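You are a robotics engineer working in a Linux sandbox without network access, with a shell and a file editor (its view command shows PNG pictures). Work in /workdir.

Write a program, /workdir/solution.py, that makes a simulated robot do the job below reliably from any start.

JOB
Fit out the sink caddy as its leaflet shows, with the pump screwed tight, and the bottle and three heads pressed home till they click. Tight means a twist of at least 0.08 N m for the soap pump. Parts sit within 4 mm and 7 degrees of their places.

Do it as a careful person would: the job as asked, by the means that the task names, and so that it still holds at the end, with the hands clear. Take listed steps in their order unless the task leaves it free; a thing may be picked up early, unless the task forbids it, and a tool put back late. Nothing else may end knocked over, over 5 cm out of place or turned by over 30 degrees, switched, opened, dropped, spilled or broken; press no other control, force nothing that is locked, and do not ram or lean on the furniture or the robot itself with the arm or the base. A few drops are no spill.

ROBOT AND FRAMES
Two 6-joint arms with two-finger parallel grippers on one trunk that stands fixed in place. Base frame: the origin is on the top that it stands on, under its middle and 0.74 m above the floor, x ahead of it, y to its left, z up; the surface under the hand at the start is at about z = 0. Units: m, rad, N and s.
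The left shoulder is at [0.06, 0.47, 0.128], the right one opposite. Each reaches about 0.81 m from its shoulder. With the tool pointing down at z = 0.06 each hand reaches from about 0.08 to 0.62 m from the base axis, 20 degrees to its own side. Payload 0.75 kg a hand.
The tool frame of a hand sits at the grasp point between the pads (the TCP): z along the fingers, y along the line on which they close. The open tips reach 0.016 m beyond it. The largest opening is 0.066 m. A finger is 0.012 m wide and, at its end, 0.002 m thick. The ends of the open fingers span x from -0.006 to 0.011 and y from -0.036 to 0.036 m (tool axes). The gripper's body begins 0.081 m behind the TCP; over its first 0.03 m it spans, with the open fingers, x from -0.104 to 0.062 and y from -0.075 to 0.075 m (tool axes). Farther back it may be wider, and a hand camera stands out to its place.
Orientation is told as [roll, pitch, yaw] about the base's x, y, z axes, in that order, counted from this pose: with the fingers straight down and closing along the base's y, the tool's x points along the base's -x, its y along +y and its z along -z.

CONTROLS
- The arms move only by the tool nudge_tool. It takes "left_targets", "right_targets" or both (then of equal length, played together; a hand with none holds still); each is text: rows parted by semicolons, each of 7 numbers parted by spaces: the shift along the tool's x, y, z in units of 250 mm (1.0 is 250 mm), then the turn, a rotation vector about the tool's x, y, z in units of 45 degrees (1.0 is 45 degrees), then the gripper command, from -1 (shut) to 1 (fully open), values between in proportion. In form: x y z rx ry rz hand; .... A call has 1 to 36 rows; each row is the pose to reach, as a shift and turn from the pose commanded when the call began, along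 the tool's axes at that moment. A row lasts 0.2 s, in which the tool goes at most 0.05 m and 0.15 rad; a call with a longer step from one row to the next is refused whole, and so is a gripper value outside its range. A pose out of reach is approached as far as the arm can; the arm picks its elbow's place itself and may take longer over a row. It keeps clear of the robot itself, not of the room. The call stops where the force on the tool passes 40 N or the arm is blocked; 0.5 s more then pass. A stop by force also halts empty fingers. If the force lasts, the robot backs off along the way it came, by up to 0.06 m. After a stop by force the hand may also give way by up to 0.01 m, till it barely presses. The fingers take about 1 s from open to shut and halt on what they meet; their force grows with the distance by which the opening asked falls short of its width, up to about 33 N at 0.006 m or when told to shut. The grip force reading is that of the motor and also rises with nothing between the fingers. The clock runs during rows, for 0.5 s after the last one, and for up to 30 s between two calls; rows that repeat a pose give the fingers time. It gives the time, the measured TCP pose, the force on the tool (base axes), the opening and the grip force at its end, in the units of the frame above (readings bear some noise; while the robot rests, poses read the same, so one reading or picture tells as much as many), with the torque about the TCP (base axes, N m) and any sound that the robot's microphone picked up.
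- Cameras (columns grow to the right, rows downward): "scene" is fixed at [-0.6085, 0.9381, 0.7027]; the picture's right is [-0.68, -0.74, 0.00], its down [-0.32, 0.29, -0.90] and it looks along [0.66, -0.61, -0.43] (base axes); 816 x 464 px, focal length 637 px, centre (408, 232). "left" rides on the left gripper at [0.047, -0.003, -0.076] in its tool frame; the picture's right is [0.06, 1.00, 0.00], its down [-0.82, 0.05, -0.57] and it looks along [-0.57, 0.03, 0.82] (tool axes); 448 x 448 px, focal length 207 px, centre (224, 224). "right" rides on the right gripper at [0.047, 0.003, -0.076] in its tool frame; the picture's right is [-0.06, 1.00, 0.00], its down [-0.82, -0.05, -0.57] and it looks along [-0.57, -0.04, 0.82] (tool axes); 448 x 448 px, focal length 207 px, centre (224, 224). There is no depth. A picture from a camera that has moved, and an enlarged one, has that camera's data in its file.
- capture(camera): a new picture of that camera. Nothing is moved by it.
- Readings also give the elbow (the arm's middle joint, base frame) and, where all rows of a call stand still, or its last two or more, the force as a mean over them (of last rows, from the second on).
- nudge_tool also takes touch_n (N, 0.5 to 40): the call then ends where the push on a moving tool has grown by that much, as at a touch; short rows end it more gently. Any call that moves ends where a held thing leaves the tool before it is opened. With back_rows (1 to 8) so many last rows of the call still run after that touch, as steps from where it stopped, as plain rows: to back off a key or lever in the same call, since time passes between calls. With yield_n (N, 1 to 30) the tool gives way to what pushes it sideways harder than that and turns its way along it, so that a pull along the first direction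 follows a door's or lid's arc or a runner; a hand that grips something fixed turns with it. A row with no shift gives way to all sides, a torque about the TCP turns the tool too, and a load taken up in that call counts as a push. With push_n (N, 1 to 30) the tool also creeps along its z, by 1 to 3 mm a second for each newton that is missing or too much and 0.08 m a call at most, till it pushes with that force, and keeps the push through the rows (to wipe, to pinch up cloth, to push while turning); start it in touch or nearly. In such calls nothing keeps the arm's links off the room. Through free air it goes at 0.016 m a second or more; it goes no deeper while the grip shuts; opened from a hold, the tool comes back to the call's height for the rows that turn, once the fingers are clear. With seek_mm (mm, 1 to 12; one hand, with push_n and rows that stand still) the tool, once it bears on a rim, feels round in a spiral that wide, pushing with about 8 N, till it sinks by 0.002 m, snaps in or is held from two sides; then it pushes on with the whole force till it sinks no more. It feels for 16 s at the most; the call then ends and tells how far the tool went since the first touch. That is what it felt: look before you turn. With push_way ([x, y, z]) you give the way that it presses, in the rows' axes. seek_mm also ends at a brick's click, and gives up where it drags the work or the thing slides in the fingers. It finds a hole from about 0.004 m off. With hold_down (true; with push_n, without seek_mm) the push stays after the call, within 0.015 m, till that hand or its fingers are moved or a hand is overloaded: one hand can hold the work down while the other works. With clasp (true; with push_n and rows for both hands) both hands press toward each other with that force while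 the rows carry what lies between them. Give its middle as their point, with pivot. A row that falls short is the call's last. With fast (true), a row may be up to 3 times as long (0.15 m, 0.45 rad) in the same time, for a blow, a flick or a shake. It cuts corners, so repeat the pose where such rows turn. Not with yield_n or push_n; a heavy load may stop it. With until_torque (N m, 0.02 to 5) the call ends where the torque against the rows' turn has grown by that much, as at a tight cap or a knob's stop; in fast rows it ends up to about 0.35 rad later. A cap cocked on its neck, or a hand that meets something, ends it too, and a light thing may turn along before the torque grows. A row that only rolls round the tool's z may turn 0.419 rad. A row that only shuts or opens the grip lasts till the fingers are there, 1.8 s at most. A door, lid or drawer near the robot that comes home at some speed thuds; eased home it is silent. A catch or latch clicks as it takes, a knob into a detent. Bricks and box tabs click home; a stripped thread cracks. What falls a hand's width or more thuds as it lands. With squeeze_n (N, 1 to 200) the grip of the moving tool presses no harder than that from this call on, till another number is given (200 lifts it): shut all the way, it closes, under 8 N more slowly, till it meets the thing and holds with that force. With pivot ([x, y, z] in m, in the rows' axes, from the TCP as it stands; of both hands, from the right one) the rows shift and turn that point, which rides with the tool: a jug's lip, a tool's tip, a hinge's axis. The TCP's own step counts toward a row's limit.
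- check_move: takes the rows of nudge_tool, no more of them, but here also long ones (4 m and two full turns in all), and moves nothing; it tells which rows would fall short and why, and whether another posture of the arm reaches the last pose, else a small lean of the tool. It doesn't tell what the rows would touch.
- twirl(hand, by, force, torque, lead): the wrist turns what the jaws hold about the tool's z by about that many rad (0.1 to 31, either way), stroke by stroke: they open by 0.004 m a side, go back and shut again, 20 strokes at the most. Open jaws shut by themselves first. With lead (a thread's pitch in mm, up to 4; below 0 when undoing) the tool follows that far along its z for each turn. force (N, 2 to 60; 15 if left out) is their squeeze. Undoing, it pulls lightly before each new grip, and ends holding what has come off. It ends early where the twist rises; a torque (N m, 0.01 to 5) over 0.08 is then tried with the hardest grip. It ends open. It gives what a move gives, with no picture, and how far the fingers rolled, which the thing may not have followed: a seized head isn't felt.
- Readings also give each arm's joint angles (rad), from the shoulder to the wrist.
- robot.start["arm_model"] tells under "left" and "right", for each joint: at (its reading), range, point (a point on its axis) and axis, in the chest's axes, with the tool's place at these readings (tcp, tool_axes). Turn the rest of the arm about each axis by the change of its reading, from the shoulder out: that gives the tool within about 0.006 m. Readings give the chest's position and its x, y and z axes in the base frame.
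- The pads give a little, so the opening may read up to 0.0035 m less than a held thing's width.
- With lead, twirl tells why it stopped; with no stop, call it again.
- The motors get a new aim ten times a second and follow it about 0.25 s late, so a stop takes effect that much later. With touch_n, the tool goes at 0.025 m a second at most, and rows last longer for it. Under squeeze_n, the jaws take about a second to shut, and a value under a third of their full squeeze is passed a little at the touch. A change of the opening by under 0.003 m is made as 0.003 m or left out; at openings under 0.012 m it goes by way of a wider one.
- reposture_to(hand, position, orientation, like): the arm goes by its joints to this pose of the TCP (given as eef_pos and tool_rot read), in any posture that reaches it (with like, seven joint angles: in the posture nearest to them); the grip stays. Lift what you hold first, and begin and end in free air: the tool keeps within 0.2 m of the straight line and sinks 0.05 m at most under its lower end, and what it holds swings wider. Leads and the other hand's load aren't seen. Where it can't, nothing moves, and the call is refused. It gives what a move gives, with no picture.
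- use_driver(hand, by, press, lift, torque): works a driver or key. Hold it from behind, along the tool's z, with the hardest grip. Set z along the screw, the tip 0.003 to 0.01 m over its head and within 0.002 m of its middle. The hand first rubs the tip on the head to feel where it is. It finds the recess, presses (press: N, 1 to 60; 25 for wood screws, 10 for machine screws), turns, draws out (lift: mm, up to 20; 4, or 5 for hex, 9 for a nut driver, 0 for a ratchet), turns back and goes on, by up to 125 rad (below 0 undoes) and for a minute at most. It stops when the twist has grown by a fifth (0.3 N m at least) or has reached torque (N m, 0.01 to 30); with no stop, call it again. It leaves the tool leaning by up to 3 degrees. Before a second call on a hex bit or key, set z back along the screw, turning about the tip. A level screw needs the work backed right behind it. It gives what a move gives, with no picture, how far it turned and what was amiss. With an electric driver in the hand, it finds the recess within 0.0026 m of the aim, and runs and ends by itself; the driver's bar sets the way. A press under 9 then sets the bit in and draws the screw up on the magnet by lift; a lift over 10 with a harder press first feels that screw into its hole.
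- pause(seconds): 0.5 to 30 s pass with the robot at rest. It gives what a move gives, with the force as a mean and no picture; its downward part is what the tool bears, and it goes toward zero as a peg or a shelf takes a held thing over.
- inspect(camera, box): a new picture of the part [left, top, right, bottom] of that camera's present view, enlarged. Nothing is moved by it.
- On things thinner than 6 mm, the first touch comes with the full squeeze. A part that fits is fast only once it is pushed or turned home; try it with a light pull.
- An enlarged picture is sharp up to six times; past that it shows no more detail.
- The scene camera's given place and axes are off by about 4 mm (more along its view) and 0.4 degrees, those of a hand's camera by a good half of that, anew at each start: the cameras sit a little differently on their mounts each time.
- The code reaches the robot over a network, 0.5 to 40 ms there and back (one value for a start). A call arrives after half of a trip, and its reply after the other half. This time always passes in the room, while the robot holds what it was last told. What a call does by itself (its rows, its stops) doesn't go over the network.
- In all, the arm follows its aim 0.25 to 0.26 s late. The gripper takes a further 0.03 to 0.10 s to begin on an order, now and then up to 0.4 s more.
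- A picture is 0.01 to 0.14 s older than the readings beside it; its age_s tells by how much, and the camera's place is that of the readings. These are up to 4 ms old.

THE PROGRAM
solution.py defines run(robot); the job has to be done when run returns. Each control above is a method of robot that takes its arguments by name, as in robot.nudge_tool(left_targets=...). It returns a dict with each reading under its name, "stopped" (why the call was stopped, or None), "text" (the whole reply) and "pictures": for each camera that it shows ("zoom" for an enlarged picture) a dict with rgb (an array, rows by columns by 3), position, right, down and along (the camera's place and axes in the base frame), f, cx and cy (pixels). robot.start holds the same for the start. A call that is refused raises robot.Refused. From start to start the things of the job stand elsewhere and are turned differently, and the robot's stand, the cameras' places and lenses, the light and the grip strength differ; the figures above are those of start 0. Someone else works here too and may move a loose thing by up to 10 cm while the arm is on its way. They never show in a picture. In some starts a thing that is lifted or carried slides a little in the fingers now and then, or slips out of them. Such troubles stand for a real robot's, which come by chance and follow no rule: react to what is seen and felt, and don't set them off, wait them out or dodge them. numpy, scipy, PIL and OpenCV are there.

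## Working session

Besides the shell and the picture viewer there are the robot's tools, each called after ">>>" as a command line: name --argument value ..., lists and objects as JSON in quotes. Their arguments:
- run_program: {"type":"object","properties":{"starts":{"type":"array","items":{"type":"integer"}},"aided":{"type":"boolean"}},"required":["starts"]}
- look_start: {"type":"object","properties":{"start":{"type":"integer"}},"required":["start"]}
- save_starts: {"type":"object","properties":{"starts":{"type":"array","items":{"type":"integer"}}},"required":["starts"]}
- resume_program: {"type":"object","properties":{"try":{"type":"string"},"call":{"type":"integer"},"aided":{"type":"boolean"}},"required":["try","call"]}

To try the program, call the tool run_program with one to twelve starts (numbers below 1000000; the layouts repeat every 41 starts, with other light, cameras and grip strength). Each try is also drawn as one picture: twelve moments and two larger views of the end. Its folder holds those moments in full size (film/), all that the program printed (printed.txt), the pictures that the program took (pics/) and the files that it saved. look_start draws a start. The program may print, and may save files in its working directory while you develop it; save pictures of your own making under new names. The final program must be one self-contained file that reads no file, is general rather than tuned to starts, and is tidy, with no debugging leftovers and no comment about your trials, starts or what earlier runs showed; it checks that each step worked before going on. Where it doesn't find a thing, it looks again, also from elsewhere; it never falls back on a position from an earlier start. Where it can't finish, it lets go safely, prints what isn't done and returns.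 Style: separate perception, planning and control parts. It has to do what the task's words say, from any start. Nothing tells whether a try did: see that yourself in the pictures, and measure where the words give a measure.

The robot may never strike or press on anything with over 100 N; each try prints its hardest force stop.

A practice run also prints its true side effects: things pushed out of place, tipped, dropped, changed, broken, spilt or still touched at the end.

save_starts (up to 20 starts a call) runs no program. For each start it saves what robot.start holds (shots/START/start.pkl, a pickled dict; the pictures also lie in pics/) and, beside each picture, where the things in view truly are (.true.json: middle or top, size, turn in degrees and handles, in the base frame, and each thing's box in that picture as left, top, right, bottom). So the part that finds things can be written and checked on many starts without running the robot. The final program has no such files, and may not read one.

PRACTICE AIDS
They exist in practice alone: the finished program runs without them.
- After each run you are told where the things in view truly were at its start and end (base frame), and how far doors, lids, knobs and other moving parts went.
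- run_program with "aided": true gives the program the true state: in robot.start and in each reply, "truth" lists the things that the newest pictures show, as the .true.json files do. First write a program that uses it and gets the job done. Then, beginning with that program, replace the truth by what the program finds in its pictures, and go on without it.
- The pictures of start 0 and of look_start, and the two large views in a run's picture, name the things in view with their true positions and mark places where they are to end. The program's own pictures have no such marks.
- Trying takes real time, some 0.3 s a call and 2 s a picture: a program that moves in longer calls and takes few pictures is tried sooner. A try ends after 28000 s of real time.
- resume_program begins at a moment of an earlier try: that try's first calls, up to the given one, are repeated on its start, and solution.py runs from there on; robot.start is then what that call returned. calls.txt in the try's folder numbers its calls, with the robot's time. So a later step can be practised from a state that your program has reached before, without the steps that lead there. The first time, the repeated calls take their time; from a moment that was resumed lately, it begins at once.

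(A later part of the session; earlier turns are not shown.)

```bash
cd /workdir; cat dev/src/90_job.py dev/src/55_regrasp.py
```

```text
# ======================================================================================
# The job
# ======================================================================================

ATTEMPTS = 10
ATTEMPTS = 6  #DEV


class Job(Fitter):
    """Takes the parts in the leaflet's order, checks each and copes with what goes wrong."""

    def __init__(self, robot):
        super().__init__(robot)
        self.shunned, self.step, self.moved, self.unheard = {}, None, set(), 0

    def route(self, part, *layouts):
        """The planner for a part among the other things as they stand now, or as in the layouts."""
        terrain = self.terrain_with(*layouts or [self.world.layout(part)])
        spaces = {hand.side: Space(hand.arm, terrain, arm_balls(self.rig.other(hand).arm, PARKED))
                  for hand in self.hands}
        seat = self.world.planned(part)[part.parent] @ part.seat if layouts else self.world.seat_of(part)
        return Route(spaces, part, seat, self.shunned)

    def attempt(self, purpose, stance):
        """Notes the step that is being tried, so that another is preferred if it fails."""
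        self.step = (purpose, stance.side, stance.hold)
        LOG("  ", purpose, stance.side, "lean", round(np.degrees(np.arccos(min(1, -stance.tool[2, 2])))), "up", stance.upward, "cost", round(stance.cost, 2), stance.tool[:3, 3] * 1e3)  #DEV
        return stance

    def in_the_way(self, part):
        """The part that has to be moved now so that this one can be picked up in its turn, if any."""
        layout = {**self.world.layout(part), **self.world.planned(part)}
        if not self.route(part, layout).blocked():
            return None
        near = [other for other in self.world.loose() if length(other.pose[:3, 3] - part.pose[:3, 3]) < 0.2]
        return next((other for other in sorted(near, key=lambda other: other is not part)
                     if other not in self.moved and not self.route(other, self.world.layout(other)).blocked()
                     and (other is part or not self.route(part, {**layout, other: None}).blocked())), None)

    def move_aside(self, part):
        """Sets a part, in a hand or on the table, down where it will be free in its turn."""
        later = self.route(part, self.world.layout(part), self.world.planned(part))
        if part.pose is not None:
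            now = self.route(part, self.world.layout(part))
            index = later.aside(now.options, now.starts.cost[0] + now.penalty("pick", now.options))[0]
            self.pick(part, self.attempt("pick", now.starts.stance(0, index)))
        hand = self.carrier()
        self.set_down(hand, self.attempt("table", later.aside([(hand.side, hand.load.hold)], np.zeros(1))[1]))

    def make_room(self, part):
        """Sees to it that this part and all later ones can be picked up."""
        if self.carrier() and self.carrier().load.part is not part:
            self.move_aside(self.carrier().load.part)
        for other in map(self.in_the_way, [] if self.carrier() else self.world.loose()):
            if other:
                self.moved.add(other)
                self.move_aside(other)

    def bring(self, part):
        """Takes the part, by as many changes of grip as it needs, into its seat. Returns the hand."""
        for _ in range(8):
            hand = self.carrier()
            if hand is None:
                self.pick(part, self.attempt("pick", self.route(part).from_rest()))
                checkpoint(self, "picked")  #DEV
                continue
            purpose, stance = self.route(part).from_hand(hand.side, hand.load.hold)
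            if purpose == "seat":
                self.insert(hand, self.attempt(purpose, stance))
                return hand
            if purpose == "table":
                self.set_down(hand, self.attempt(purpose, stance))
            else:
                self.hand_over(hand, self.attempt(purpose, stance[0]), stance[1])
        raise Trouble(f"the {part.name} did not get to its place")

    def revisit(self, skill, part, holds):
        """Uses a skill on a part that stands in its parent, if a hand can get at it, and looks at the result."""
        stance = self.route(part).in_place(skill.__name__, holds)
        if stance:
            hand = skill(part, self.attempt(skill.__name__, stance))
            with suppress(Trouble):
                self.watch(hand, part, [hand.tool])
            self.verify(hand, part)

    def secure(self, part):
        """Presses home what has a latch, in the grip and then with the fingertips, till every latch
        up to this part has been heard to take, or has borne the hardest push twice and sits low."""
        due = self.world.latching(part)
        owed = lambda: len(due) - (self.rig.clicks - self.rig.pops + self.unheard)
        for other in 2 * due[:2]:
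            for skill, holds in ((self.reseat, other.kind.holds), (self.push, other.kind.pushes)):
                if owed() > 0:
                    self.revisit(skill, other, holds)
        if part in due:
            part.fast = owed() <= 0 or self.world.misfit(part)[0] < 2 * MM
        self.unheard += owed() - sum(not other.fast for other in due)

    def fit_part(self, part):
        """One try at fitting a part; it counts as fitted once it is seen to sit right."""
        self.make_room(part)
        if part.pose is None and not self.carrier():
            raise Trouble(f"the {part.name} was not found")
        if part.rider_of is not part.parent:
            self.verify(self.bring(part), part)
        elif not self.world.sits_right(part) and not self.world.ready_to_fasten(part):
            self.revisit(self.reseat, part, part.kind.holds)
        checkpoint(self, "released")  #DEV
        if part.fastening == "screw" and self.world.ready_to_fasten(part) and not self.world.sits_right(part):
            self.secure(part)
            route, part.fast = self.route(part), False
            self.verify(self.screw(part, self.attempt("turn", route.for_turning()), route), part)
        if self.world.ready_to_fasten(part) or not part.fastening:
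            self.secure(part)
        part.fitted = self.world.sits_right(part)

    def retreat(self):
        """Lets go of all that is not safely held and takes both hands out of the way."""
        for hand in self.hands:
            if hand.load and hand.load.part.rider_of:
                hand.load.part.pose, hand.load = hand.tool @ hand.load.pose, None
            if not hand.holds():
                hand.load = None
                self.rig.grip(hand, min(hand.gap + 10 * MM, OPEN))
        for hand in sorted(self.hands, key=lambda hand: -hand.tool[2, 3]):
            with suppress(Trouble):
                self.draw_back(hand, hand.tool, np.clip(0.17 - hand.tool[2, 3], 0.04, HOVER), 1)
            self.go(hand, PARKED)
            if not hand.load:
                self.rig.grip(hand, OPEN)

    def empty_hands(self):
        for hand in self.hands:
            if hand.load:
                self.put_away(hand)
                self.go(hand, PARKED)

    def prepare(self):
        self.rise()
        self.take_stock(self.get_bearings())

    def finish(self, part):
        self.shunned, lost_track, carried = {}, False, None
        for _ in range(ATTEMPTS):
            self.step = None
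            try:
                if lost_track:
                    self.retreat()
                    if self.carrier() and self.carrier().load is carried:
                        self.empty_hands()
                    carried = self.carrier() and self.carrier().load
                    self.take_stock(self.overviews())
                    lost_track = False
                checkpoint(self, part.name)  #DEV
                self.fit_part(part)
                if part.fitted:
                    return
                raise Stuck(f"the {part.name} does not sit right yet")
            except Trouble as trouble:
                print(f"Trying again: {trouble}.")
                LOG("TROUBLE", self.rig.robot.n, trouble)  #DEV
                lost_track = not isinstance(trouble, Stuck)
                self.shunned[self.step] = self.shunned.get(self.step, 0.0) + (3.0 if isinstance(trouble, OutOfReach) else 0.5)
        raise Trouble(f"the {part.name} could not be fitted")

    def undone(self):
        return [part for part in self.world.parts if not part.fitted]

    def work(self):
        try:
            self.prepare()
            for _ in range(3):
                if self.undone():
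                    for part in self.undone():
                        self.finish(part)
                    self.retreat()
                    self.world.review(self.overviews())
                    self.remap()
        except Trouble as trouble:
            print(f"Giving up: {trouble}.")
        for step in (self.retreat, self.empty_hands):
            with suppress(Trouble):
                step()
        undone = [part.name for part in self.undone()]
        undone += ["a latch that was not heard to click"] * (self.unheard > 0)
        print("Not done: " + ", ".join(undone) + "." if undone else "All parts are fitted.")


def run(robot):
    cv2.setNumThreads(1)
    Job(robot).work()


# ======================================================================================
# Planning: which hand takes a part how, and where it changes its grip on the way
# ======================================================================================

REGRASP_COST = 1.2


@dataclass
class Stance:
    """A hand's pose at a part that rests at `place`; upward tells the way in and out (see Kinematics.backed)."""
    side: str
    hold: Hold
    tool: np.ndarray
    place: np.ndarray
    upward: float
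    cost: float


class Stances:
    """The best stance for each of some places and each of some (side, hold) options."""

    def __init__(self, spaces, options, places, symmetries, lift, lean_cost, slant=0.55):
        self.options, self.places = options, np.array(places)
        self.cost = np.full((len(places), len(options)), np.inf)
        self.choices = {}
        for k, (side, hold) in enumerate(options):
            turned = self.places[:, None] @ symmetries
            costs, upward = rate_stances(spaces[side], hold, turned @ hold.tool, lift, lean_cost, slant)
            best = np.arange(len(places)), costs.argmin(1)
            self.cost[:, k] = costs[best] + hold.cost
            self.choices[k] = turned[best], upward[best]

    def stance(self, place, option):
        (side, hold), (turned, upward) = self.options[option], self.choices[option]
        return Stance(side, hold, turned[place] @ hold.tool, turned[place], upward[place], self.cost[place, option])


def rate_stances(space, hold, tools, lift, lean_cost, slant):
    """The cost of each tool pose (infinite where it won't do) and the best way in to it. slant is
    how much the closing line may rise."""
    size, tools = tools.shape[:-2], tools.reshape(-1, 4, 4)
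    cost, upward = np.full(len(tools), np.inf), np.zeros(len(tools))
    space = space.with_gap(hold.gap)
    left = np.flatnonzero((tools[:, 2, 2] < -0.3) & (np.abs(tools[:, 2, 1]) < slant))
    q, room = space.arm.solve(tools[left])
    above = raised(tools[left], lift)
    good = np.minimum(room, space.arm.solve(space.arm.within_reach(above, above[:, :3, 3], 3 * DEG))[1]) > 0.03
    room = np.minimum(room, space.arm.solve(above)[1])
    good[good] = space.allows(q[good], 1.5 * MM)
    left, q, room = left[good], q[good], room[good]
    plain = lean_cost * np.arccos(np.minimum(-tools[left, 2, 2], 1)) ** 2 + 2 * np.maximum(0.25 - room, 0) \
        + 0.5 * ~space.allows(q, 3.5 * MM) + 0.2 * ~space.allows(q, 8 * MM) \
        + 0.06 * q[:, 3] ** 2 + 0.15 * np.maximum(q[:, 1], 0) ** 2 + 2 * np.abs(tools[left, 2, 1]) \
        + 1.2 * np.maximum(0.75 - q[:, 2] + space.arm.crook, 0)
    for way in (0.0, 0.5, 1.0):
        good = np.isinf(cost[left])
        for distance, margin in ((HOVER, 5 * MM), (45 * MM, 2 * MM), (20 * MM, 1.5 * MM)):
            there, room = space.arm.solve(space.arm.backed(tools[left[good]], distance, way))
            good[good] = (room > 0.02) & (np.abs(there - q[good]).max(1) < 1.0) & space.allows(there, margin)
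        cost[left[good]], upward[left[good]] = plain[good] + 0.4 * way, way
    return cost.reshape(size), upward.reshape(size)


def open_spots(terrain):
    """Spots of open table, the roomiest and most central first."""
    spots = np.array([(x, y, 0) for x in np.arange(0.1, 0.52, 0.035) for y in np.arange(-0.42, 0.43, 0.035)])
    room = sum(terrain.height(spots, margin) < 3 * MM for margin in (44 * MM, 60 * MM, 80 * MM))
    chosen = []
    for k in np.argsort(np.abs(spots[:, 1]) + np.abs(spots[:, 0] - 0.25) - room):
        if room[k] and all(length(spots[k] - other) > 0.09 for other in chosen):
            chosen.append(spots[k])
    return chosen


def free_places(terrain, kind):
    """Poses in which a part may be set down on open table, and what each costs."""
    places, costs, chosen = [], [], open_spots(terrain)
    for rest, cost in [(rest, 0.0) for rest in kind.rests[:kind.stable]] + [(rest, 1.0) for rest in kind.spills if rest[2, 2] > -0.5]:
        rest = shift(*-apply(rest, kind.shape.centre)[:2]) @ rest
        yaws = np.arange(0, 360 / kind.repeats(rest), 30) * DEG
        places += [shift(*spot) @ spin(2, yaw) @ rest for spot in chosen[:16] for yaw in yaws]
        costs += [cost] * (len(places) - len(costs))
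    places = np.array(places).reshape(-1, 4, 4)
    free = terrain.clears(raised(places, 20 * MM), skin_of(kind.shape, 14 * MM), 15 * MM)
    return places[free], np.array(costs)[free]


def hands_apart(first, second):
    """Whether two holds on the same part leave room for both hands."""
    solids = Solids.joined([PALM.solids.placed(first.tool, 14 * MM)]
                           + [FINGER.solids.placed(T, 4 * MM) for T in finger_poses(first.tool, first.gap)])
    points = np.vstack([hand_points(round(second.gap, 3), 6 * MM), skin_of(PALM, 14 * MM)])
    return solids.distance(apply(second.tool, points)).min() > 0


class Route:
    """Plans a part's way to its seat. spaces: the room for each arm without the part itself."""

    def __init__(self, spaces, part, seat, shunned):
        self.spaces, self.part, self.kind, self.shunned = spaces, part, part.kind, shunned
        self.options = [(side, hold) for side in SIDES for hold in self.kind.holds]
        self.seat = seat

    @cached_property
    def finishes(self):
        return self.at_seat(self.options)

    def at_seat(self, options):
        return Stances(self.spaces, options, [self.seat], self.kind.symmetries, self.part.entry - 2 * MM, 0.8)

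    def penalty(self, purpose, options):
        return np.array([self.shunned.get((purpose, side, hold), 0.0) for side, hold in options])

    @cached_property
    def starts(self):
        return Stances(self.spaces, self.options, [self.part.pose], self.kind.symmetries, self.part.depth, 0.25)

    def blocked(self):
        return not np.isfinite(self.starts.cost).any()

    def from_rest(self):
        """The stance in which to pick the part up where it is now."""
        costs = self.starts.cost[0] + self.penalty("pick", self.options)
        return self.starts.stance(0, self.onward(self.options, costs, self.finishes)[0])

    def aside(self, options, costs):
        """Which of the options is best for setting the part down on open table, and the stance there."""
        usable = np.flatnonzero(np.isfinite(costs))
        cost, index, _, stance = self.by_table([options[k] for k in usable], costs[usable])
        if not np.isfinite(cost):
            raise Trouble(f"there is no room for the {self.part.name}")
        return usable[index], stance()

    def from_hand(self, side, hold):
        """Where to take the part that is held thus: ("seat", stance), ("table", stance) or
        ("hand", (giver's stance, taker's stance))."""
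        options = [(side, hold)]
        return self.onward(options, np.zeros(1), self.at_seat(options))[1:]

    def for_turning(self):
        """A stance from straight above from which the hand can turn the seated part all round."""
        hold = min(self.kind.holds, key=lambda hold: hold.tool[2, 2])
        hold = Hold(shift(z=3 * MM) @ hold.tool, hold.width)
        place = shift(*self.part.pose[:2, 3], self.seat[2, 3] + 5 * MM)
        stances = Stances(self.spaces, [(side, hold) for side in SIDES], [place], self.kind.symmetries, 0.0, 0.0)
        costs = stances.cost[0] + self.penalty("turn", stances.options)
        for k, side in enumerate(SIDES):
            space = self.spaces[side].with_gap(OPEN)
            costs[k] += 5 * np.mean(~space.allows(space.arm.solve(place @ self.kind.symmetries @ hold.tool)[0], 2 * MM))
        LOG("   turning", costs)  #DEV
        if not np.isfinite(costs.min()):
            raise Trouble(f"no hand can reach the {self.part.name} from above")
        return stances.stance(0, np.argmin(costs))

    def roll_span(self, side, q):
        """Between which rolls of the wrist, on either side of the present one, the hand is free."""
        rolls = np.linspace(-2.8, 2.8, 57)
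        free = self.spaces[side].with_gap(OPEN).allows(np.c_[np.tile(q[:5], (len(rolls), 1)), rolls], 2 * MM)
        blocked = rolls[~free]
        low, high = blocked[blocked < q[5]].max(initial=-2.9) + 0.1, blocked[blocked >= q[5]].min(initial=2.9) - 0.1
        if high - low < 0.5:
            raise Trouble(f"there is no room to turn the {self.part.name}")
        return low, high

    def in_place(self, purpose, holds):
        """The best stance, with one of these holds, at the part that stands in its parent, or None."""
        options = [(side, hold) for side in SIDES for hold in holds]
        stances = Stances(self.spaces, options, [self.part.pose], self.kind.symmetries, 0.0, 0.8)
        costs = stances.cost[0] + self.penalty(purpose, options)
        return stances.stance(0, np.argmin(costs)) if np.isfinite(costs.min()) else None

    def onward(self, options, costs, finishes):
        """The best of the options that have these costs so far, and its next destination."""
        direct = costs + finishes.cost[0] + self.penalty("seat", options)
        first = int(np.argmin(direct))
        plans = [(direct[first], first, "seat", lambda: finishes.stance(0, first))]
        usable = np.flatnonzero(np.isfinite(costs))
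        if len(usable) and direct[first] > costs.min() + REGRASP_COST + self.finishes.cost.min():
            change = self.by_table if self.kind.stable else self.by_hand
            cost, index, purpose, stance = change([options[k] for k in usable], costs[usable])
            plans.append((cost, usable[index], purpose, stance))
        cost, index, purpose, stance = min(plans, key=lambda plan: plan[0])
        if not np.isfinite(cost):
            raise Trouble(f"no way was found to bring the {self.part.name} to its place")
        LOG("   route", self.part.name, purpose, round(cost, 2))  #DEV
        return index, purpose, stance()

    def remaining(self):
        return self.finishes.cost[0] + self.penalty("seat", self.options)

    @cached_property
    def places(self):
        return free_places(self.spaces["left"].terrain, self.kind)

    def on_table(self, options):
        places, costs = self.places
        stances = Stances(self.spaces, options, places, self.kind.symmetries, 8 * MM, 0.25)
        stances.cost += costs[:, None] / 2
        return stances

    def by_table(self, options, costs):
        if not len(self.places[0]):
            return np.inf, 0, "table", None
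        first = self.on_table(options)
        so_far = costs + first.cost + self.penalty("table", options) + REGRASP_COST
        last = np.flatnonzero(np.isfinite(self.remaining()))
        ahead = (self.on_table([self.options[k] for k in last]).cost + self.remaining()[last]).min(1, initial=np.inf)
        if (so_far + ahead[:, None]).min() > costs.min() + 2 * REGRASP_COST + 2.0:
            steps = self.on_table(self.options).cost
            for _ in range(2):
                in_hand = (steps + ahead[:, None]).min(0) + REGRASP_COST
                ahead = np.minimum(ahead, (steps + in_hand).min(1))
        place, index = np.unravel_index(np.argmin(so_far + ahead[:, None]), so_far.shape)
        return so_far[place, index] + ahead[place], index, "table", lambda: first.stance(place, index)

    def by_hand(self, options, costs):
        """The best handover. A plate that is held by its edges is tilted for it; where the taker
        can't finish, it may pass the plate back."""
        by_edges = options[0][1].width > 10 * MM
        places = np.array([shift(x, y, z) @ spin(2, yaw * DEG) @ spin(1, tilt * DEG) @ spin(0, lean * DEG)
                           for x, y, z in ((0.26, 0, 0.17), (0.2, 0, 0.21), (0.32, 0, 0.22))
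                           for yaw in range(0, 360, 30) for lean in (-25, 0, 25) for tilt in ((-45, 45) if by_edges else (0,))])
        unturned, remaining = np.eye(4)[None], self.remaining()
        if by_edges:
            remaining = np.minimum(remaining, remaining.min() + 3 * REGRASP_COST)
        takers = [(side, Hold(S @ hold.tool, hold.width), cost) for (side, hold), cost in zip(self.options, remaining)
                  for S in self.kind.symmetries if np.isfinite(cost) and hold.width < 10 * MM]
        giving = Stances(self.spaces, options, places, unturned, 0.0, 0.2, 0.85)
        taking = Stances(self.spaces, [taker[:2] for taker in takers], places, unturned, 0.0, 0.2, 0.85)
        total = (costs + giving.cost)[:, :, None] + (taking.cost + [taker[2] for taker in takers])[:, None] + REGRASP_COST
        for (i, (side, hold)), (j, (other, taken, _)) in itertools.product(enumerate(options), enumerate(takers)):
            if np.isfinite(total[:, i, j]).any() and (side == other or not hands_apart(hold, taken)):
                total[:, i, j] = np.inf
        for flat in np.argsort(total, axis=None)[:200]:
            place, i, j = np.unravel_index(flat, total.shape)
            pair = giving.stance(place, i), taking.stance(place, j)
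            if np.isfinite(total[place, i, j]) and not pair[0].upward + pair[1].upward:
                arms = [self.spaces[s.side].arm for s in pair]
                gaps = ball_gaps(*(arm_balls(arm, arm.solve(s.tool)[0]) for arm, s in zip(arms, pair)))
                if min(gaps[:8].min(), gaps[:, :8].min()) > 0.03:
                    return total[place, i, j], i, "hand", lambda: pair
        return np.inf, 0, "hand", None
```

```bash
cd /workdir; cat dev/src/00_head.py dev/src/10_shapes.py
```

```text
"""Fits out the sink caddy in the order of its leaflet.

Perception fits known shapes to the edges in the pictures and calibrates both arms on the caddy.
Planning chooses hands, grasps, regrasps and free paths. Control carries them out and checks them.
Poses are 4 x 4 matrices in the base frame (m, rad); shapes are given in mm.
"""
import itertools
from contextlib import suppress
from dataclasses import dataclass
from functools import cached_property, lru_cache

import cv2
import numpy as np
from scipy.optimize import least_squares
from scipy.spatial import ConvexHull
from scipy.spatial.transform import Rotation

MM = 0.001
DEG = np.pi / 180
UP = np.array([0.0, 0.0, 1.0])
SIDES = ("left", "right")


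class Trouble(Exception):
    """A step did not work as planned; the caller looks again and decides what to do."""


class Stuck(Trouble):
    """A step did not work, although everything is where it was thought to be."""


class OutOfReach(Stuck):
    """The robot will not go to a pose."""


# ======================================================================================
# Geometry
# ======================================================================================

def pose(rotation=None, position=(0, 0, 0)):
    T = np.eye(4)
    if rotation is not None:
        T[:3, :3] = rotation
    T[:3, 3] = position
    return T


def shift(x=0.0, y=0.0, z=0.0):
    return pose(None, (x, y, z))


def spin(axis, angle):
    """The pose (or stack of poses) that turns by angle about coordinate axis 0, 1 or 2."""
    angle = np.asarray(angle, float)
    T = np.zeros(angle.shape + (4, 4))
    i, j = (axis + 1) % 3, (axis + 2) % 3
    T[..., 3, 3] = T[..., axis, axis] = 1
    T[..., i, i] = T[..., j, j] = np.cos(angle)
    T[..., j, i] = np.sin(angle)
    T[..., i, j] = -np.sin(angle)
    return T


def inverse(T):
    return np.linalg.inv(T)


def apply(T, points):
    """Points carried by a pose, or by each of a stack of poses."""
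    points = np.asarray(points, float)
    if points.ndim == 1:
        return T[..., :3, :3] @ points + T[..., :3, 3]
    return points @ np.swapaxes(T[..., :3, :3], -1, -2) + T[..., None, :3, 3]


def rotation_of(vector):
    return cv2.Rodrigues(np.array(vector, float))[0]


def vector_of(rotation):
    half = 0.5 * np.array([rotation[2, 1] - rotation[1, 2], rotation[0, 2] - rotation[2, 0],
                           rotation[1, 0] - rotation[0, 1]])
    sine, cosine = length(half), (np.trace(rotation) - 1) / 2
    if cosine < -0.99:
        return cv2.Rodrigues(np.ascontiguousarray(rotation))[0].ravel()
    return half * (np.arctan2(sine, cosine) / sine if sine > 1e-9 else 1.0)


def nudged(T, twist):
    """T shifted by twist[:3] and turned about its own origin by twist[3:] (base axes)."""
    return pose(rotation_of(twist[3:]) @ T[:3, :3], T[:3, 3] + twist[:3])


def twist_between(A, B):
    return np.r_[B[:3, 3] - A[:3, 3], vector_of(B[:3, :3] @ A[:3, :3].T)]


def raised(T, height):
    return shift(z=height) @ T


def length(v):
    return np.sqrt(np.sum(np.square(v), axis=-1))


def unit(v):
    return v / np.maximum(length(v), 1e-12)[..., None]


def angle_between(a, b):
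    return np.arccos(np.clip(np.sum(unit(a) * unit(b), axis=-1), -1, 1))


DOWNWARD = spin(1, np.pi)


def ring(z, half_x, half_y=None, radius=None, count=48):
    """Corner points of a level rounded rectangle; a circle if only half_x is given."""
    half_y = half_x if half_y is None else half_y
    radius = min(half_x, half_y) if radius is None else radius
    angle = (np.arange(count) + 0.5) * 2 * np.pi / count
    c, s = np.cos(angle), np.sin(angle)
    reach = radius / np.cos(np.pi / max(count, 24))
    return np.c_[np.sign(c) * (half_x - radius) + reach * c,
                 np.sign(s) * (half_y - radius) + reach * s, np.full(count, z)]


def loft(*rings, at=np.eye(4)):
    """A convex piece through rings (the arguments of ring), as a function of the fineness."""
    return lambda count: apply(at, np.vstack([ring(*r, count=count) for r in rings]))


def rounded(low, high, half_x, half_y, corner, edge, at=np.eye(4)):
    """A box with rounded upright corners and rounded top and bottom edges."""
    rings = []
    for angle in np.arange(4) * 30 * DEG:
        inset, rise = edge * (1 - np.sin(angle)), edge * (1 - np.cos(angle))
        size = (half_x - inset, half_y - inset, max(corner - inset, 0.05))
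        rings += [(low + rise, *size), (high - rise, *size)]
    return loft(*rings, at=at)


def corners(*points):
    """A convex piece given by its corner points."""
    return lambda count: np.array(points, float)


def box(x, y, z):
    return corners(*itertools.product(x, y, z))


class Solids:
    """Convex pieces, each as the planes that bound it and a ball around it."""

    def __init__(self, planes, sizes, centres, radii):
        self.planes, self.sizes, self.centres, self.radii = planes, sizes, centres, radii

    @classmethod
    def around(cls, clouds):
        planes = [np.unique(ConvexHull(c).equations.round(6) + 0.0, axis=0) for c in clouds]
        centres = np.array([(c.min(0) + c.max(0)) / 2 for c in clouds])
        radii = np.array([length(c - m).max() for c, m in zip(clouds, centres)])
        return cls(np.vstack(planes), np.array([len(p) for p in planes]), centres, radii)

    @classmethod
    def joined(cls, groups):
        names = ("planes", "sizes", "centres", "radii")
        return cls(*(np.concatenate([getattr(g, name) for g in groups]) for name in names))

    def placed(self, T, grow=0.0):
        planes = self.planes @ inverse(T) - [0, 0, 0, grow]
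        return Solids(planes, self.sizes, apply(T, self.centres), self.radii + max(2 * grow, 0))

    def pieces(self):
        return np.split(self.planes, np.cumsum(self.sizes)[:-1])

    def distance(self, points):
        """A lower bound of each point's distance from each piece; negative inside."""
        side = points @ self.planes[:, :3].T + self.planes[:, 3]
        return np.maximum.reduceat(side, np.cumsum(self.sizes) - self.sizes, axis=-1)

    def hide(self, points, eye):
        """Which of the points cannot be seen from eye."""
        hidden = np.zeros(len(points), bool)
        rays = points - eye
        to_centre = self.centres - eye
        along = np.clip(rays @ to_centre.T / np.sum(rays * rays, 1)[:, None], 0, 1)
        near = np.sum(to_centre ** 2, 1) - along * (2 * rays @ to_centre.T) \
            + along ** 2 * np.sum(rays * rays, 1)[:, None] < self.radii ** 2
        ends = np.cumsum(self.sizes)
        for k in np.flatnonzero(near.any(0)):
            rows = np.flatnonzero(near[:, k] & ~hidden)
            planes = self.planes[ends[k] - self.sizes[k]:ends[k]]
            at_point = points[rows] @ planes[:, :3].T + planes[:, 3]
            at_eye = planes[:, :3] @ eye + planes[:, 3]
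            if at_eye.max() < 0:
                continue
            cross = at_point / (at_point - at_eye + 1e-12)
            enter = np.where(at_point > 0, np.where(at_eye > 0, 2.0, cross), 0.0).max(1)
            leave = np.where((at_point <= 0) & (at_eye > 0), cross, 1.0).min(1)
            hidden[rows] = enter < leave
        return hidden


class Shape:
    """A rigid thing: convex pieces, and closed lines (marks) on its upward faces."""

    def __init__(self, pieces, marks=()):
        self.pieces, self.marks = pieces, marks

    @cached_property
    def clouds(self):
        return [piece(16) * MM for piece in self.pieces]

    @cached_property
    def solids(self):
        return Solids.around(self.clouds)

    @cached_property
    def points(self):
        return np.vstack(self.clouds)

    @cached_property
    def centre(self):
        return (self.points.min(0) + self.points.max(0)) / 2

    @cached_property
    def radius(self):
        return length(self.points - self.centre).max()

    def skin(self, spacing):
        """Points about this far apart all over the surface, and the normals there."""
        points, normals = [], []
        for cloud in self.clouds:
            hull = ConvexHull(cloud)
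            for triangle, plane in zip(cloud[hull.simplices], hull.equations):
                steps = int(length(triangle - np.roll(triangle, 1, 0)).max() / spacing * 1.5) + 1
                i, j = np.triu_indices(steps + 1)
                points.append(np.c_[i, j - i, steps - j] / steps @ triangle)
                normals.append(np.tile(plane[:3], (len(i), 1)))
        points, normals = np.vstack(points), np.vstack(normals)
        outside = self.solids.distance(points + 0.3 * MM * normals).min(1) > 0
        points, normals = points[outside], normals[outside]
        order = np.argsort(-length(points - self.centre))
        keep = order[np.unique(np.round(points[order] / spacing), axis=0, return_index=True)[1]]
        return points[keep], normals[keep]

    @cached_property
    def edges(self):
        """Samples on all edges: point, direction, the normals of both faces, sharpness and the
        spacing up to which the sample is used. Any leading part is an even choice."""
        fine = [piece(48) * MM for piece in self.pieces]
        solids = Solids.around(fine)
        lines = []
        for k, cloud in enumerate(fine):
            hull = ConvexHull(cloud)
            normals = hull.equations[:, :3]
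            face, corner = np.nonzero(hull.neighbors > np.arange(len(normals))[:, None])
            other = hull.neighbors[face, corner]
            bend = angle_between(normals[face], normals[other])
            ends = [cloud[hull.simplices[face, (corner + i) % 3]] for i in (1, 2)]
            lines.append(np.c_[ends[0], ends[1], normals[face], normals[other], bend > 40 * DEG,
                               np.full(len(bend), k)][bend > DEG])
        for mark in self.marks:
            rest = np.tile([0, 0, 1, 0, 0, 1, 1, -1], (len(mark), 1))
            lines.append(np.c_[mark * MM, np.roll(mark, -1, 0) * MM, rest])
        lines = np.vstack(lines)
        span = length(lines[:, 3:6] - lines[:, :3])
        counts = np.ceil(span / (1.5 * MM)).astype(int)
        index = np.repeat(np.arange(len(lines)), counts)
        share = np.concatenate([(np.arange(n) + 0.5) / n for n in counts])
        lines = lines[index]
        run = lines[:, 3:6] - lines[:, :3]
        points = lines[:, :3] + share[:, None] * run
        buried = (solids.distance(points) < 0.05 * MM) & (np.arange(len(fine)) != lines[:, 13:])
        spacing = (span / counts)[index] / ((np.arange(len(index)) * 0.618034 + 0.3) % 1 + 1e-6)
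        order = np.argsort(-spacing)
        order = order[~buried.any(1)[order] | (lines[order, 13] < 0)]
        return (points[order], unit(run[order]), lines[order, 6:9], lines[order, 9:12],
                lines[order, 12] > 0, spacing[order])

    @cached_property
    def core(self):
        return self.solids.placed(np.eye(4), -0.25 * MM)

    def outline(self, T, eye, spacing):
        """Points and directions (own frame) of the edges that show from eye when it stands at T."""
        eye = apply(inverse(T), eye)
        count = np.searchsorted(-self.edges[5], -spacing)
        points, ways, first, second, sharp, _ = (a[:count] for a in self.edges)
        sight = eye - points
        front, back = np.sum(first * sight, 1) > 0, np.sum(second * sight, 1) > 0
        keep = np.flatnonzero((front != back) | (sharp & front))
        keep = keep[np.abs(np.sum(unit(sight[keep]) * ways[keep], 1)) < 0.93]
        keep = keep[~self.core.hide(points[keep], eye)]
        return points[keep], ways[keep]

    def scaled(self, factors):
        return Shape([lambda count, piece=piece: piece(count) * factors for piece in self.pieces])


# ======================================================================================
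# The things of the job and the robot's own shape. A part's z is up when it is fitted.
# ======================================================================================

RIM, FLOOR, OPEN = 42 * MM, 10, 66 * MM
NARROWEST = (-0.56, 0.56)
BOTTLE_X, SLOT_X, PAD_X, HOLE_X = -113, (-39.5, -4.5), (-57, -22, 13), (62, 118)


def pad_well():
    """The rim of the pads' well with the notches for the dividers."""
    line = ring(42, 50, 30, 3, count=16) + [-22, 0, 0]
    notches = np.array([[x + dx, y, 42] for x in SLOT_X[::-1]
                        for dx, y in ((2.3, 30), (2.3, 35), (-2.3, 35), (-2.3, 30))])
    return np.vstack([line[:4], notches, line[4:12], notches[::-1] * [1, -1, 1], line[12:]])


def handle(top):
    return Shape([loft((0, 9.8), (2.2, 12.85), (40.4, 12.85), (56, 8.4)), loft((56, 8.4), (top - 24, 8.4)),
                  loft((top - 24, 8.4), (top - 12, 10.95)), loft((top - 12, 5.4), (top - 3, 5.4), (top, 3.5))])


CADDY = Shape([loft((0, 150, 44, 12), (42, 150, 44, 12))],
              [ring(42, 27.5, 27.5, 3, count=16) + [BOTTLE_X, 0, 0], pad_well()]
              + [ring(42, 13.5) + [x, 0, 0] for x in HOLE_X])
BLOCK = Shape([loft((0, 75, 44, 6), (24, 75, 44, 6)), loft((24, 20), (68, 20), at=shift(50))],
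              [ring(68, 4.5) + [50, 0, 0]])
TOWER = Shape(BLOCK.pieces[1:], BLOCK.marks)
LEAFLET = Shape([corners(*[(x, y, z) for x in (-210, 210) for y, z in ((-96, 2), (-93, 0), (49, 265), (52, 263))]),
                 box((-210, 210), (-93, 96), (0, 2))])
DIVIDER = Shape([rounded(0, 56, 1.9, 34.4, 1.5, 1.5)])
BOTTLE = Shape([rounded(0, 81.8, 26.8, 26.8, 5, 5), loft((81.8, 11.9), (96, 11.9))], [ring(96, 9)])
PUMP = Shape([loft((0, 1), (3, 3), (62, 3)), loft((62, 17), (82, 17)), loft((82, 8), (92, 8)),
              loft((92, 4.6), (101, 4.6), (104, 2.5))])
PUMP_HEAD = Shape([loft((0, 12.9), (20.7, 12.9)), rounded(12, 19.5, 15, 4.9, 1.2, 1.2, at=shift(24.8))])
DISH_HANDLE, CUP_HANDLE = handle(107), handle(127)
DISH_HEAD = Shape([loft((0, 15.1), (20.6, 15.1)), loft((20.6, 20.7), (25.6, 20.7)),
                   loft((25.6, 18.6), (42.1, 20.8), (42.7, 20.64), (43.14, 20.2), (43.3, 19.6))])
CUP_HEAD = Shape([loft((0, 15), (17, 15)), loft((17, 17), (20.5, 20), (54, 20), (60, 14))])
PAD = Shape([rounded(-12.4, 12.4, 42.3, 27.6, 6.5, 6, at=shift(z=42.5) @ spin(1, np.pi / 2))])

FINGER = Shape([corners((-6, 0, 16.5), (6, 0, 16.5), (-6, 2, 16.5), (6, 2, 16.5), *[
    (x, y, z) for x, z in ((-25, -54), (27, -48), (-19, -70), (19, -70)) for y in (8, 26)])])
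PALM = Shape([box((-19, 19), (-75, 75), (-95, -70)), box((-35, 25), (-20, 20), (-135, -95)),
              box((-30, 25), (-36, 36), (-200, -135)), box((38, 63), (-12, 12), (-91, -67)),
              box((-112, -35), (-23, 23), (-138, -95))])
```

```bash
cd /workdir; cat dev/src/50_space.py dev/src/80_explore.py
```

```text
# ======================================================================================
# Planning: free space, paths and viewpoints
# ======================================================================================

PARKED = np.array([0.0, -0.35, 1.6, 0.0, 1.85, 0.0])
JOINT_COST = np.array([1.2, 1.2, 1.0, 0.6, 0.6, 0.5])
HAND_BALLS = np.array([[0, 0, -5, 42], [0, 0, -45, 62], [0, 50, -82, 38], [0, -50, -82, 38],
                       [40, 0, -83, 30], [-60, 0, -118, 42], [-98, 0, -118, 40], [-8, 0, -120, 45],
                       [-8, 0, -165, 45], [0, 0, -200, 45]]) * MM


@lru_cache(None)
def skin_of(shape, spacing):
    return shape.skin(spacing)[0]


@lru_cache(None)
def hand_points(gap, spacing):
    finger = skin_of(FINGER, spacing)
    return np.vstack([apply(T, finger) for T in finger_poses(np.eye(4), gap)])


def arm_balls(arm, q):
    """Centres and radii of balls around the upper arm (4), the forearm (4) and the hand."""
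    upper, fore, _, tool = arm.links(q)
    along = np.outer([0.0, 0.09, 0.18, 0.27], UP)
    centres = np.concatenate([apply(upper, along), apply(fore, along), apply(tool, HAND_BALLS[:, :3])], -2)
    return centres, np.r_[[0.07] * 4, [0.055] * 4, HAND_BALLS[:, 3]]


def ball_gaps(first, second):
    (a, a_radii), (b, b_radii) = first, second
    return length(a[..., :, None, :] - b[..., None, :, :]) - a_radii[:, None] - b_radii


class Terrain:
    """A height map of the table with everything on it. Without edges the table is unexplored."""
    CELL, CORNER, SIZE = 2 * MM, np.array([-0.4, -0.9]), np.array([650, 900])

    def __init__(self, placed, edges):
        right, left = edges or NARROWEST
        x, y = np.meshgrid(*(self.CORNER[i] + self.CELL * np.arange(self.SIZE[i]) for i in (0, 1)),
                           indexing="ij", sparse=True)
        self.heights = np.where((x > 0.78) | (y < right - 0.025), 0.9, 0.22 * (y > left + 0.02)).astype(np.float32)
        if edges is None:
            self.heights = np.maximum(self.heights, np.clip(2 * (x - 0.33), 0.14, 0.28)).astype(np.float32)
        for shape, T in placed:
            for cloud, planes in zip(shape.clouds, shape.solids.placed(T, MM).pieces()):
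                self.draw(apply(T, cloud), planes)
        self.grown = {}

    def cells(self, points):
        return np.clip(((points[..., :2] - self.CORNER) / self.CELL + 0.5).astype(int), 0, self.SIZE - 1)

    def draw(self, cloud, planes):
        low, high = self.cells(cloud.min(0) - 2 * MM), self.cells(cloud.max(0) + 2 * MM) + 1
        x, y = (self.CORNER[i] + self.CELL * np.arange(low[i], high[i]) for i in (0, 1))
        top = np.full((len(x), len(y)), np.inf)
        bottom = -top
        for a, b, c, d in planes:
            level = -(a * x[:, None] + b * y + d) / (c if abs(c) > 1e-6 else 1e-6)
            if c > -1e-6:
                top = np.minimum(top, level)
            else:
                bottom = np.maximum(bottom, level)
        patch = self.heights[low[0]:high[0], low[1]:high[1]]
        patch[...] = np.maximum(patch, np.where(top > bottom, top - MM, 0))

    def height(self, points, margin):
        """The greatest height within margin of each point."""
        size = 2 * int(margin / self.CELL + 0.25) + 1
        if size not in self.grown:
            self.grown[size] = cv2.dilate(self.heights, cv2.getStructuringElement(cv2.MORPH_ELLIPSE, (size, size)))
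        cells = self.cells(points)
        return self.grown[size][cells[..., 0], cells[..., 1]]

    def clears(self, poses, points, margin):
        """For each of the poses, whether the points that it carries keep the margin."""
        free = np.ones(len(poses), bool)
        for some in np.array_split(np.arange(len(poses)), len(poses) * len(points) // 100000 + 1):
            placed = apply(poses[some], points)
            free[some] = np.all(placed[..., 2] > self.height(placed, margin) + margin, axis=-1)
        return free


class Space:
    """The room in which one arm may move, with its fingers this far apart and perhaps a load
    (its shape and its pose in the tool frame). other holds the balls around the other arm."""

    def __init__(self, arm, terrain, other=None, gap=OPEN, load=None):
        self.arm, self.terrain, self.other, self.gap, self.load = arm, terrain, other, round(gap, 3), load

    def with_gap(self, gap):
        return Space(self.arm, self.terrain, self.other, gap, self.load)

    def spares_robot(self, q, margin):
        centres, radii = arm_balls(self.arm, q)
        free = ball_gaps((centres[:, :4], radii[:4]), (centres[:, 8:], radii[8:])).min((1, 2)) > 0.01
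        from_foot = np.min(length(centres[:, 8:] - apply(self.arm.base, -0.12 * UP)) - radii[8:], 1)
        free &= from_foot > min(16 * margin, 0.14)
        if self.other is not None:
            free &= ball_gaps((centres, radii), self.other).min((1, 2)) > 0.02
        return free

    def fits_arm(self, q, margin):
        upper, fore = self.arm.links(q)[:2]
        return self.terrain.clears(fore, skin_of(FOREARM, 30 * MM), max(margin, 14 * MM)) \
            & self.terrain.clears(upper, UPPER_ARM.points[4:], 6 * MM)

    def fits_hand(self, q, margin):
        spacing, tool = 6 * MM if margin < 6 * MM else 14 * MM, self.arm.tool(q)
        free = self.terrain.clears(tool, hand_points(self.gap, spacing), margin)
        free[free] = self.terrain.clears(tool[free], skin_of(PALM, 14 * MM), max(margin, 6 * MM))
        if self.load:
            free[free] = self.terrain.clears(tool[free], apply(self.load[1], skin_of(self.load[0], spacing)), margin)
        return free

    def allows(self, q, margin):
        free = self.spares_robot(q, margin)
        for check in (self.fits_hand, self.fits_arm):
            free[free] = check(q[free], margin)
        return free

    def escape(self, start):
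        """A short way from a cramped posture to a free one, on which nothing gets worse."""
        for shoulder, elbow in ((-1, 0), (-0.5, -0.5), (0, -1), (0.4, -1), (1, -1.6)):
            way = start + 0.02 * np.arange(20)[:, None] * [0, shoulder, elbow, 0, 0, 0]
            free = np.array([check(way, 4 * MM) for check in (self.spares_robot, self.fits_hand, self.fits_arm)])
            end = np.argmax(free.all(0))
            if free[:, end].all() and free[free[:, 0], :end].all() and (free[2, 0] or shoulder >= 0):
                return way[:end + 1]
        raise Trouble("the arm is hemmed in")

    def passable(self, waypoints, margin):
        """Whether the way is free; the margin may be narrower close to its two ends."""
        q = densely(waypoints, 0.025)
        tips = self.arm.tool(q)[:, :3, 3]
        near = np.minimum(*(np.maximum(length(tips - tips[i]), 0.3 * length(q - q[i])) for i in (0, -1))) < 0.04
        return all(self.allows(some, keep).all() for some, keep in (
            (q[~near][::5], margin), (q[~near], margin), (q[near], min(margin, 4 * MM))))

    def exits(self, q):
        """Postures to go by on leaving or reaching q: lifted by the shoulder, or straight up."""
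        tools = np.array([raised(self.arm.tool(q), height) for height in (0.04, 0.09)])
        above, room = self.arm.solve(self.arm.within_reach(tools, tools[:, :3, 3], 0.3))
        return [lifted(q, by) for by in (0.0, 0.08, 0.18, 0.32, 0.5)] + list(above[(room > 0) & (travel(above - q) < 1)])

    def path(self, start, goal):
        """Waypoints from start to goal: straight if possible, else lifted, else by a detour."""
        *escape, start = self.escape(start)
        firsts, lasts = self.exits(start), self.exits(goal)
        ways = [[start, first, last, goal] for first in firsts for last in lasts]
        chance = np.random.default_rng(0)
        for _ in range(150):
            middle = start + (goal - start) * chance.uniform(0, 1, 6)
            middle[1:3] += (PARKED[1:3] - middle[1:3]) * chance.uniform(0.2, 1.1)
            ways.append([start, chance.choice(firsts[1:]), middle, chance.choice(lasts[1:]), goal])
        ways.sort(key=lambda way: travel(np.diff(way, axis=0)).sum())
        for margin, way in itertools.product((16 * MM, 9 * MM, 5 * MM), ways):
            if self.passable(way, margin):
                return densely([*escape, *way], 0.02)
        raise Trouble("there is no free way for the arm")


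def lifted(q, by):
    return q - by * np.array([0, 1, 0, 0, 0, 0])


def travel(change):
    return length(change * JOINT_COST)


def densely(waypoints, step):
    waypoints = np.array(waypoints)
    along = np.r_[0, np.cumsum(travel(np.diff(waypoints, axis=0)) + 1e-9)]
    at = np.union1d(np.linspace(0, along[-1], int(along[-1] / step) + 2), along)
    return np.stack([np.interp(at, along, column) for column in waypoints.T], -1)


def viewpoints(space, point, distances, tilts, margin=20 * MM):
    """Postures that show the point in the part of the hand camera's picture that the fingers
    leave free, with their camera poses. tilts are angles of sight from the vertical."""
    quarter = np.arange(12) * 30 * DEG
    heading, tilt, roll, distance = np.array([
        (h, t, r, d) for t in tilts for h in (quarter if t else [0.0]) for r in quarter for d in distances]).T
    sight = spin(2, heading) @ spin(1, tilt) @ spin(2, roll) @ DOWNWARD
    tools = sight @ spin(1, 8 * DEG)
    tools[:, :3, 3] = point - sight[:, :3, 2] * distance[:, None] - tools[:, :3, :3] @ space.arm.mount[:3, 3]
    q, room = space.arm.solve(tools)
    q, tools = q[room > 0.1], tools[room > 0.1]
    free = space.allows(q, margin)
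    return q[free], tools[free] @ space.arm.mount


def best_view(space, q_now, points, blockers, beside=None):
    """A posture that shows the points from the side, past the blockers. beside is the place of
    another camera whose line of sight should be crossed."""
    centre = points.mean(0)
    q, cameras = viewpoints(space, centre, (0.2, 0.27, 0.35, 0.45, 0.56), np.array([25, 45, 60, 72]) * DEG)
    if not len(q):
        raise Trouble("there is no place to look from")
    eyes, which = np.unique(cameras[:, :3, 3].round(4), axis=0, return_inverse=True)
    sight = unit(eyes - centre)
    merit = 3 * np.array([1 - blockers.hide(points, eye).mean() for eye in eyes]) \
        - 1.5 * length(eyes - centre) - np.abs(sight[:, 2] - 0.55)
    if beside is not None:
        merit += length(np.cross(sight, unit(beside - centre)))
    return q[np.argmax(merit[which] - 0.12 * travel(q - q_now))]


# ======================================================================================
# Control: moving about and looking
# ======================================================================================

class Explorer:
    """Moves the arms through free space and keeps the model of the table up to date."""

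    def __init__(self, robot):
        self.rig, self.world = Rig(robot), World()
        self.hands = list(self.rig.hands.values())
        self.surveys = 0
        self.remap()

    def carrier(self):
        return next((hand for hand in self.hands if hand.load), None)

    def loads(self, *without):
        return [hand.load.part.shape.solids.placed(hand.tool @ hand.load.pose, 0.7 * MM)
                for hand in self.hands if hand.load and hand.load.part not in without]

    def blockers(self, *without):
        return self.world.solids(*without) + self.loads(*without)

    def terrain_with(self, *layouts):
        """The terrain of the layouts (thing: pose or None) taken together."""
        placed = [(POLE, np.eye(4))] + [(FOOT_GUARD, hand.arm.base) for hand in self.hands]
        placed += [(thing.shape, T) for layout in layouts for thing, T in layout.items() if T is not None]
        return Terrain(placed, self.world.edges)

    def remap(self):
        self.terrain = self.terrain_with(self.world.layout())

    def space(self, hand):
        other = self.rig.other(hand)
        load = hand.load and (hand.load.part.shape, hand.load.pose)
        return Space(hand.arm, self.terrain, arm_balls(other.arm, other.q), max(hand.gap, 0), load)

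    def go(self, hand, q):
        if hand.adrift:
            self.rig.set_aim(hand, hand.q - hand.arm.droop(hand.q)[0])
        if travel(q - hand.q) > 0.03:
            self.rig.follow(hand, self.space(hand).path(hand.q, q))

    def go_to(self, hand, T):
        self.go(hand, hand.arm.reach(T[None])[0])

    def reached(self, hand, q):
        """Like go, for a posture that can be done without."""
        try:
            self.go(hand, q)
        except Trouble as trouble:
            LOG("   not reached:", trouble)  #DEV
            return False
        return True

    def rise(self):
        for hand in self.hands:
            self.rig.set_aim(hand, lifted(hand.q, 0.03))
            self.rig.follow(hand, densely([hand.q, lifted(hand.q, 0.25)], 0.02))
        for hand in self.hands:
            self.go(hand, PARKED)

    def survey(self, hand, variant):
        """Overviews of this arm's half of the table: per station a plain and two enlarged ones."""
        sign = 1 if hand.side == "left" else -1
        found = []
        for x, y in ((0.1, 0.42), (0.31, 0.42), (0.52, 0.42), (0.52, 0.14), (0.31, 0.14), (0.1, 0.14)):
            point = np.array([x + 0.05 * np.sin(2 * variant), sign * (y - 0.045 * (variant % 3)), 0.02])
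            q, cameras = viewpoints(self.space(hand), point, (0.36, 0.42), np.array([0, 12, 24, 34]) * DEG)
            cost = 0.15 * travel(q - hand.q) + angle_between(cameras[:, :3, 3] - point, UP) \
                + 2 * np.abs(cameras[:, variant % 2, 0])
            if len(q) and self.reached(hand, q[np.argmin(cost)]):
                station = self.rig.station(hand.side)
                station.robot = Solids.joined([station.robot, *self.loads()])
                found.append([self.rig.picture(station, box) for box in (None, (0, 0, 236, 236), (212, 0, 448, 236))])
        self.go(hand, PARKED)
        return found

    def study_caddy(self, hand, caddy, sightings, taken):
        """Views the caddy in widely different postures; returns its pose after calibrating."""
        arms = {h.side: h.arm for h in self.hands}
        top = apply(caddy, RIM * UP)
        q, cameras = viewpoints(self.space(hand), top, (0.22, 0.32, 0.44), np.array([0, 20, 38, 50]) * DEG)
        worth = (0.6 + 0.4 * np.abs(cameras[:, :3, 0] @ caddy[:3, 0])) / length(cameras[:, :3, 3] - top) ** 0.3
        chosen = [q[np.argmax(worth)]]
        while len(chosen) < 11:
            chosen.append(q[np.argmax(travel(q[:, None] - chosen).min(1) * worth)])
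        while chosen:
            index = np.argmin(travel(np.array(chosen) - hand.q)) if len(chosen) < 11 else 0
            if not self.reached(hand, chosen.pop(index)):
                continue
            station = self.rig.station(hand.side)
            known = sum(s.side == hand.side for s in sightings) >= 2
            outline = apply(caddy, CADDY.points * [1.1, 1.3, 1])
            views = [self.rig.close_up(station, outline) if known else self.rig.picture(station)]
            KEPT.append(views)  #DEV
            taken.append(views)
            sighting = locate_on_caddy(views, caddy, known)
            if sighting:
                sightings.append(sighting)
                caddy = calibrate(arms, sightings, caddy)[0]
        self.go(hand, PARKED)
        return caddy

    def overviews(self):
        """Overviews of the whole table, from other viewpoints each time."""
        self.surveys += 1
        return [views for hand in self.hands for views in self.survey(hand, self.surveys - 1)]

    def get_bearings(self):
        """Finds the caddy and calibrates both arms. Returns the overviews."""
        for _ in range(4):
            overviews = self.overviews()
            caddy = find_caddy(overviews)
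            if caddy is None:
                continue
            sightings, taken = [], list(overviews)
            for hand in self.hands:
                caddy = self.study_caddy(hand, caddy, sightings, taken)
            for reaches in ([5, 3, 2, 1.5], [2.5, 1.5, 1.2]):
                for views in taken:
                    self.rig.locate(views[0].station)
                sightings = [s for s in (sight_caddy(views, caddy, np.array(reaches) * MM) for views in taken) if s]
                caddy, misses = calibrate({h.side: h.arm for h in self.hands}, sightings, caddy)
            LOG("calibration", [sum(s.side == side for s in sightings) for side in SIDES], misses.round(1))  #DEV
            if all(sum(s.side == side and miss < 7 for s, miss in zip(sightings, misses)) >= 8 for side in SIDES):
                for views in overviews:
                    self.rig.locate(views[0].station)
                self.world.caddy.pose = caddy
                return overviews
            for hand in self.hands:
                hand.arm.set_errors(np.zeros(18))
        raise Trouble("the caddy was not found")

    def take_stock(self, overviews):
        """Updates the model from these overviews, and from further ones if something is missing."""
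        held = [hand.load.part for hand in self.hands if hand.load]
        missing = self.world.take_stock(overviews, held)
        dump(self.rig, overviews, "st%d.pkl" % self.surveys, caddy=self.world.caddy.pose)  #DEV
        self.remap()
        if missing:
            self.world.take_stock(overviews + self.overviews(), held)
            self.remap()
```

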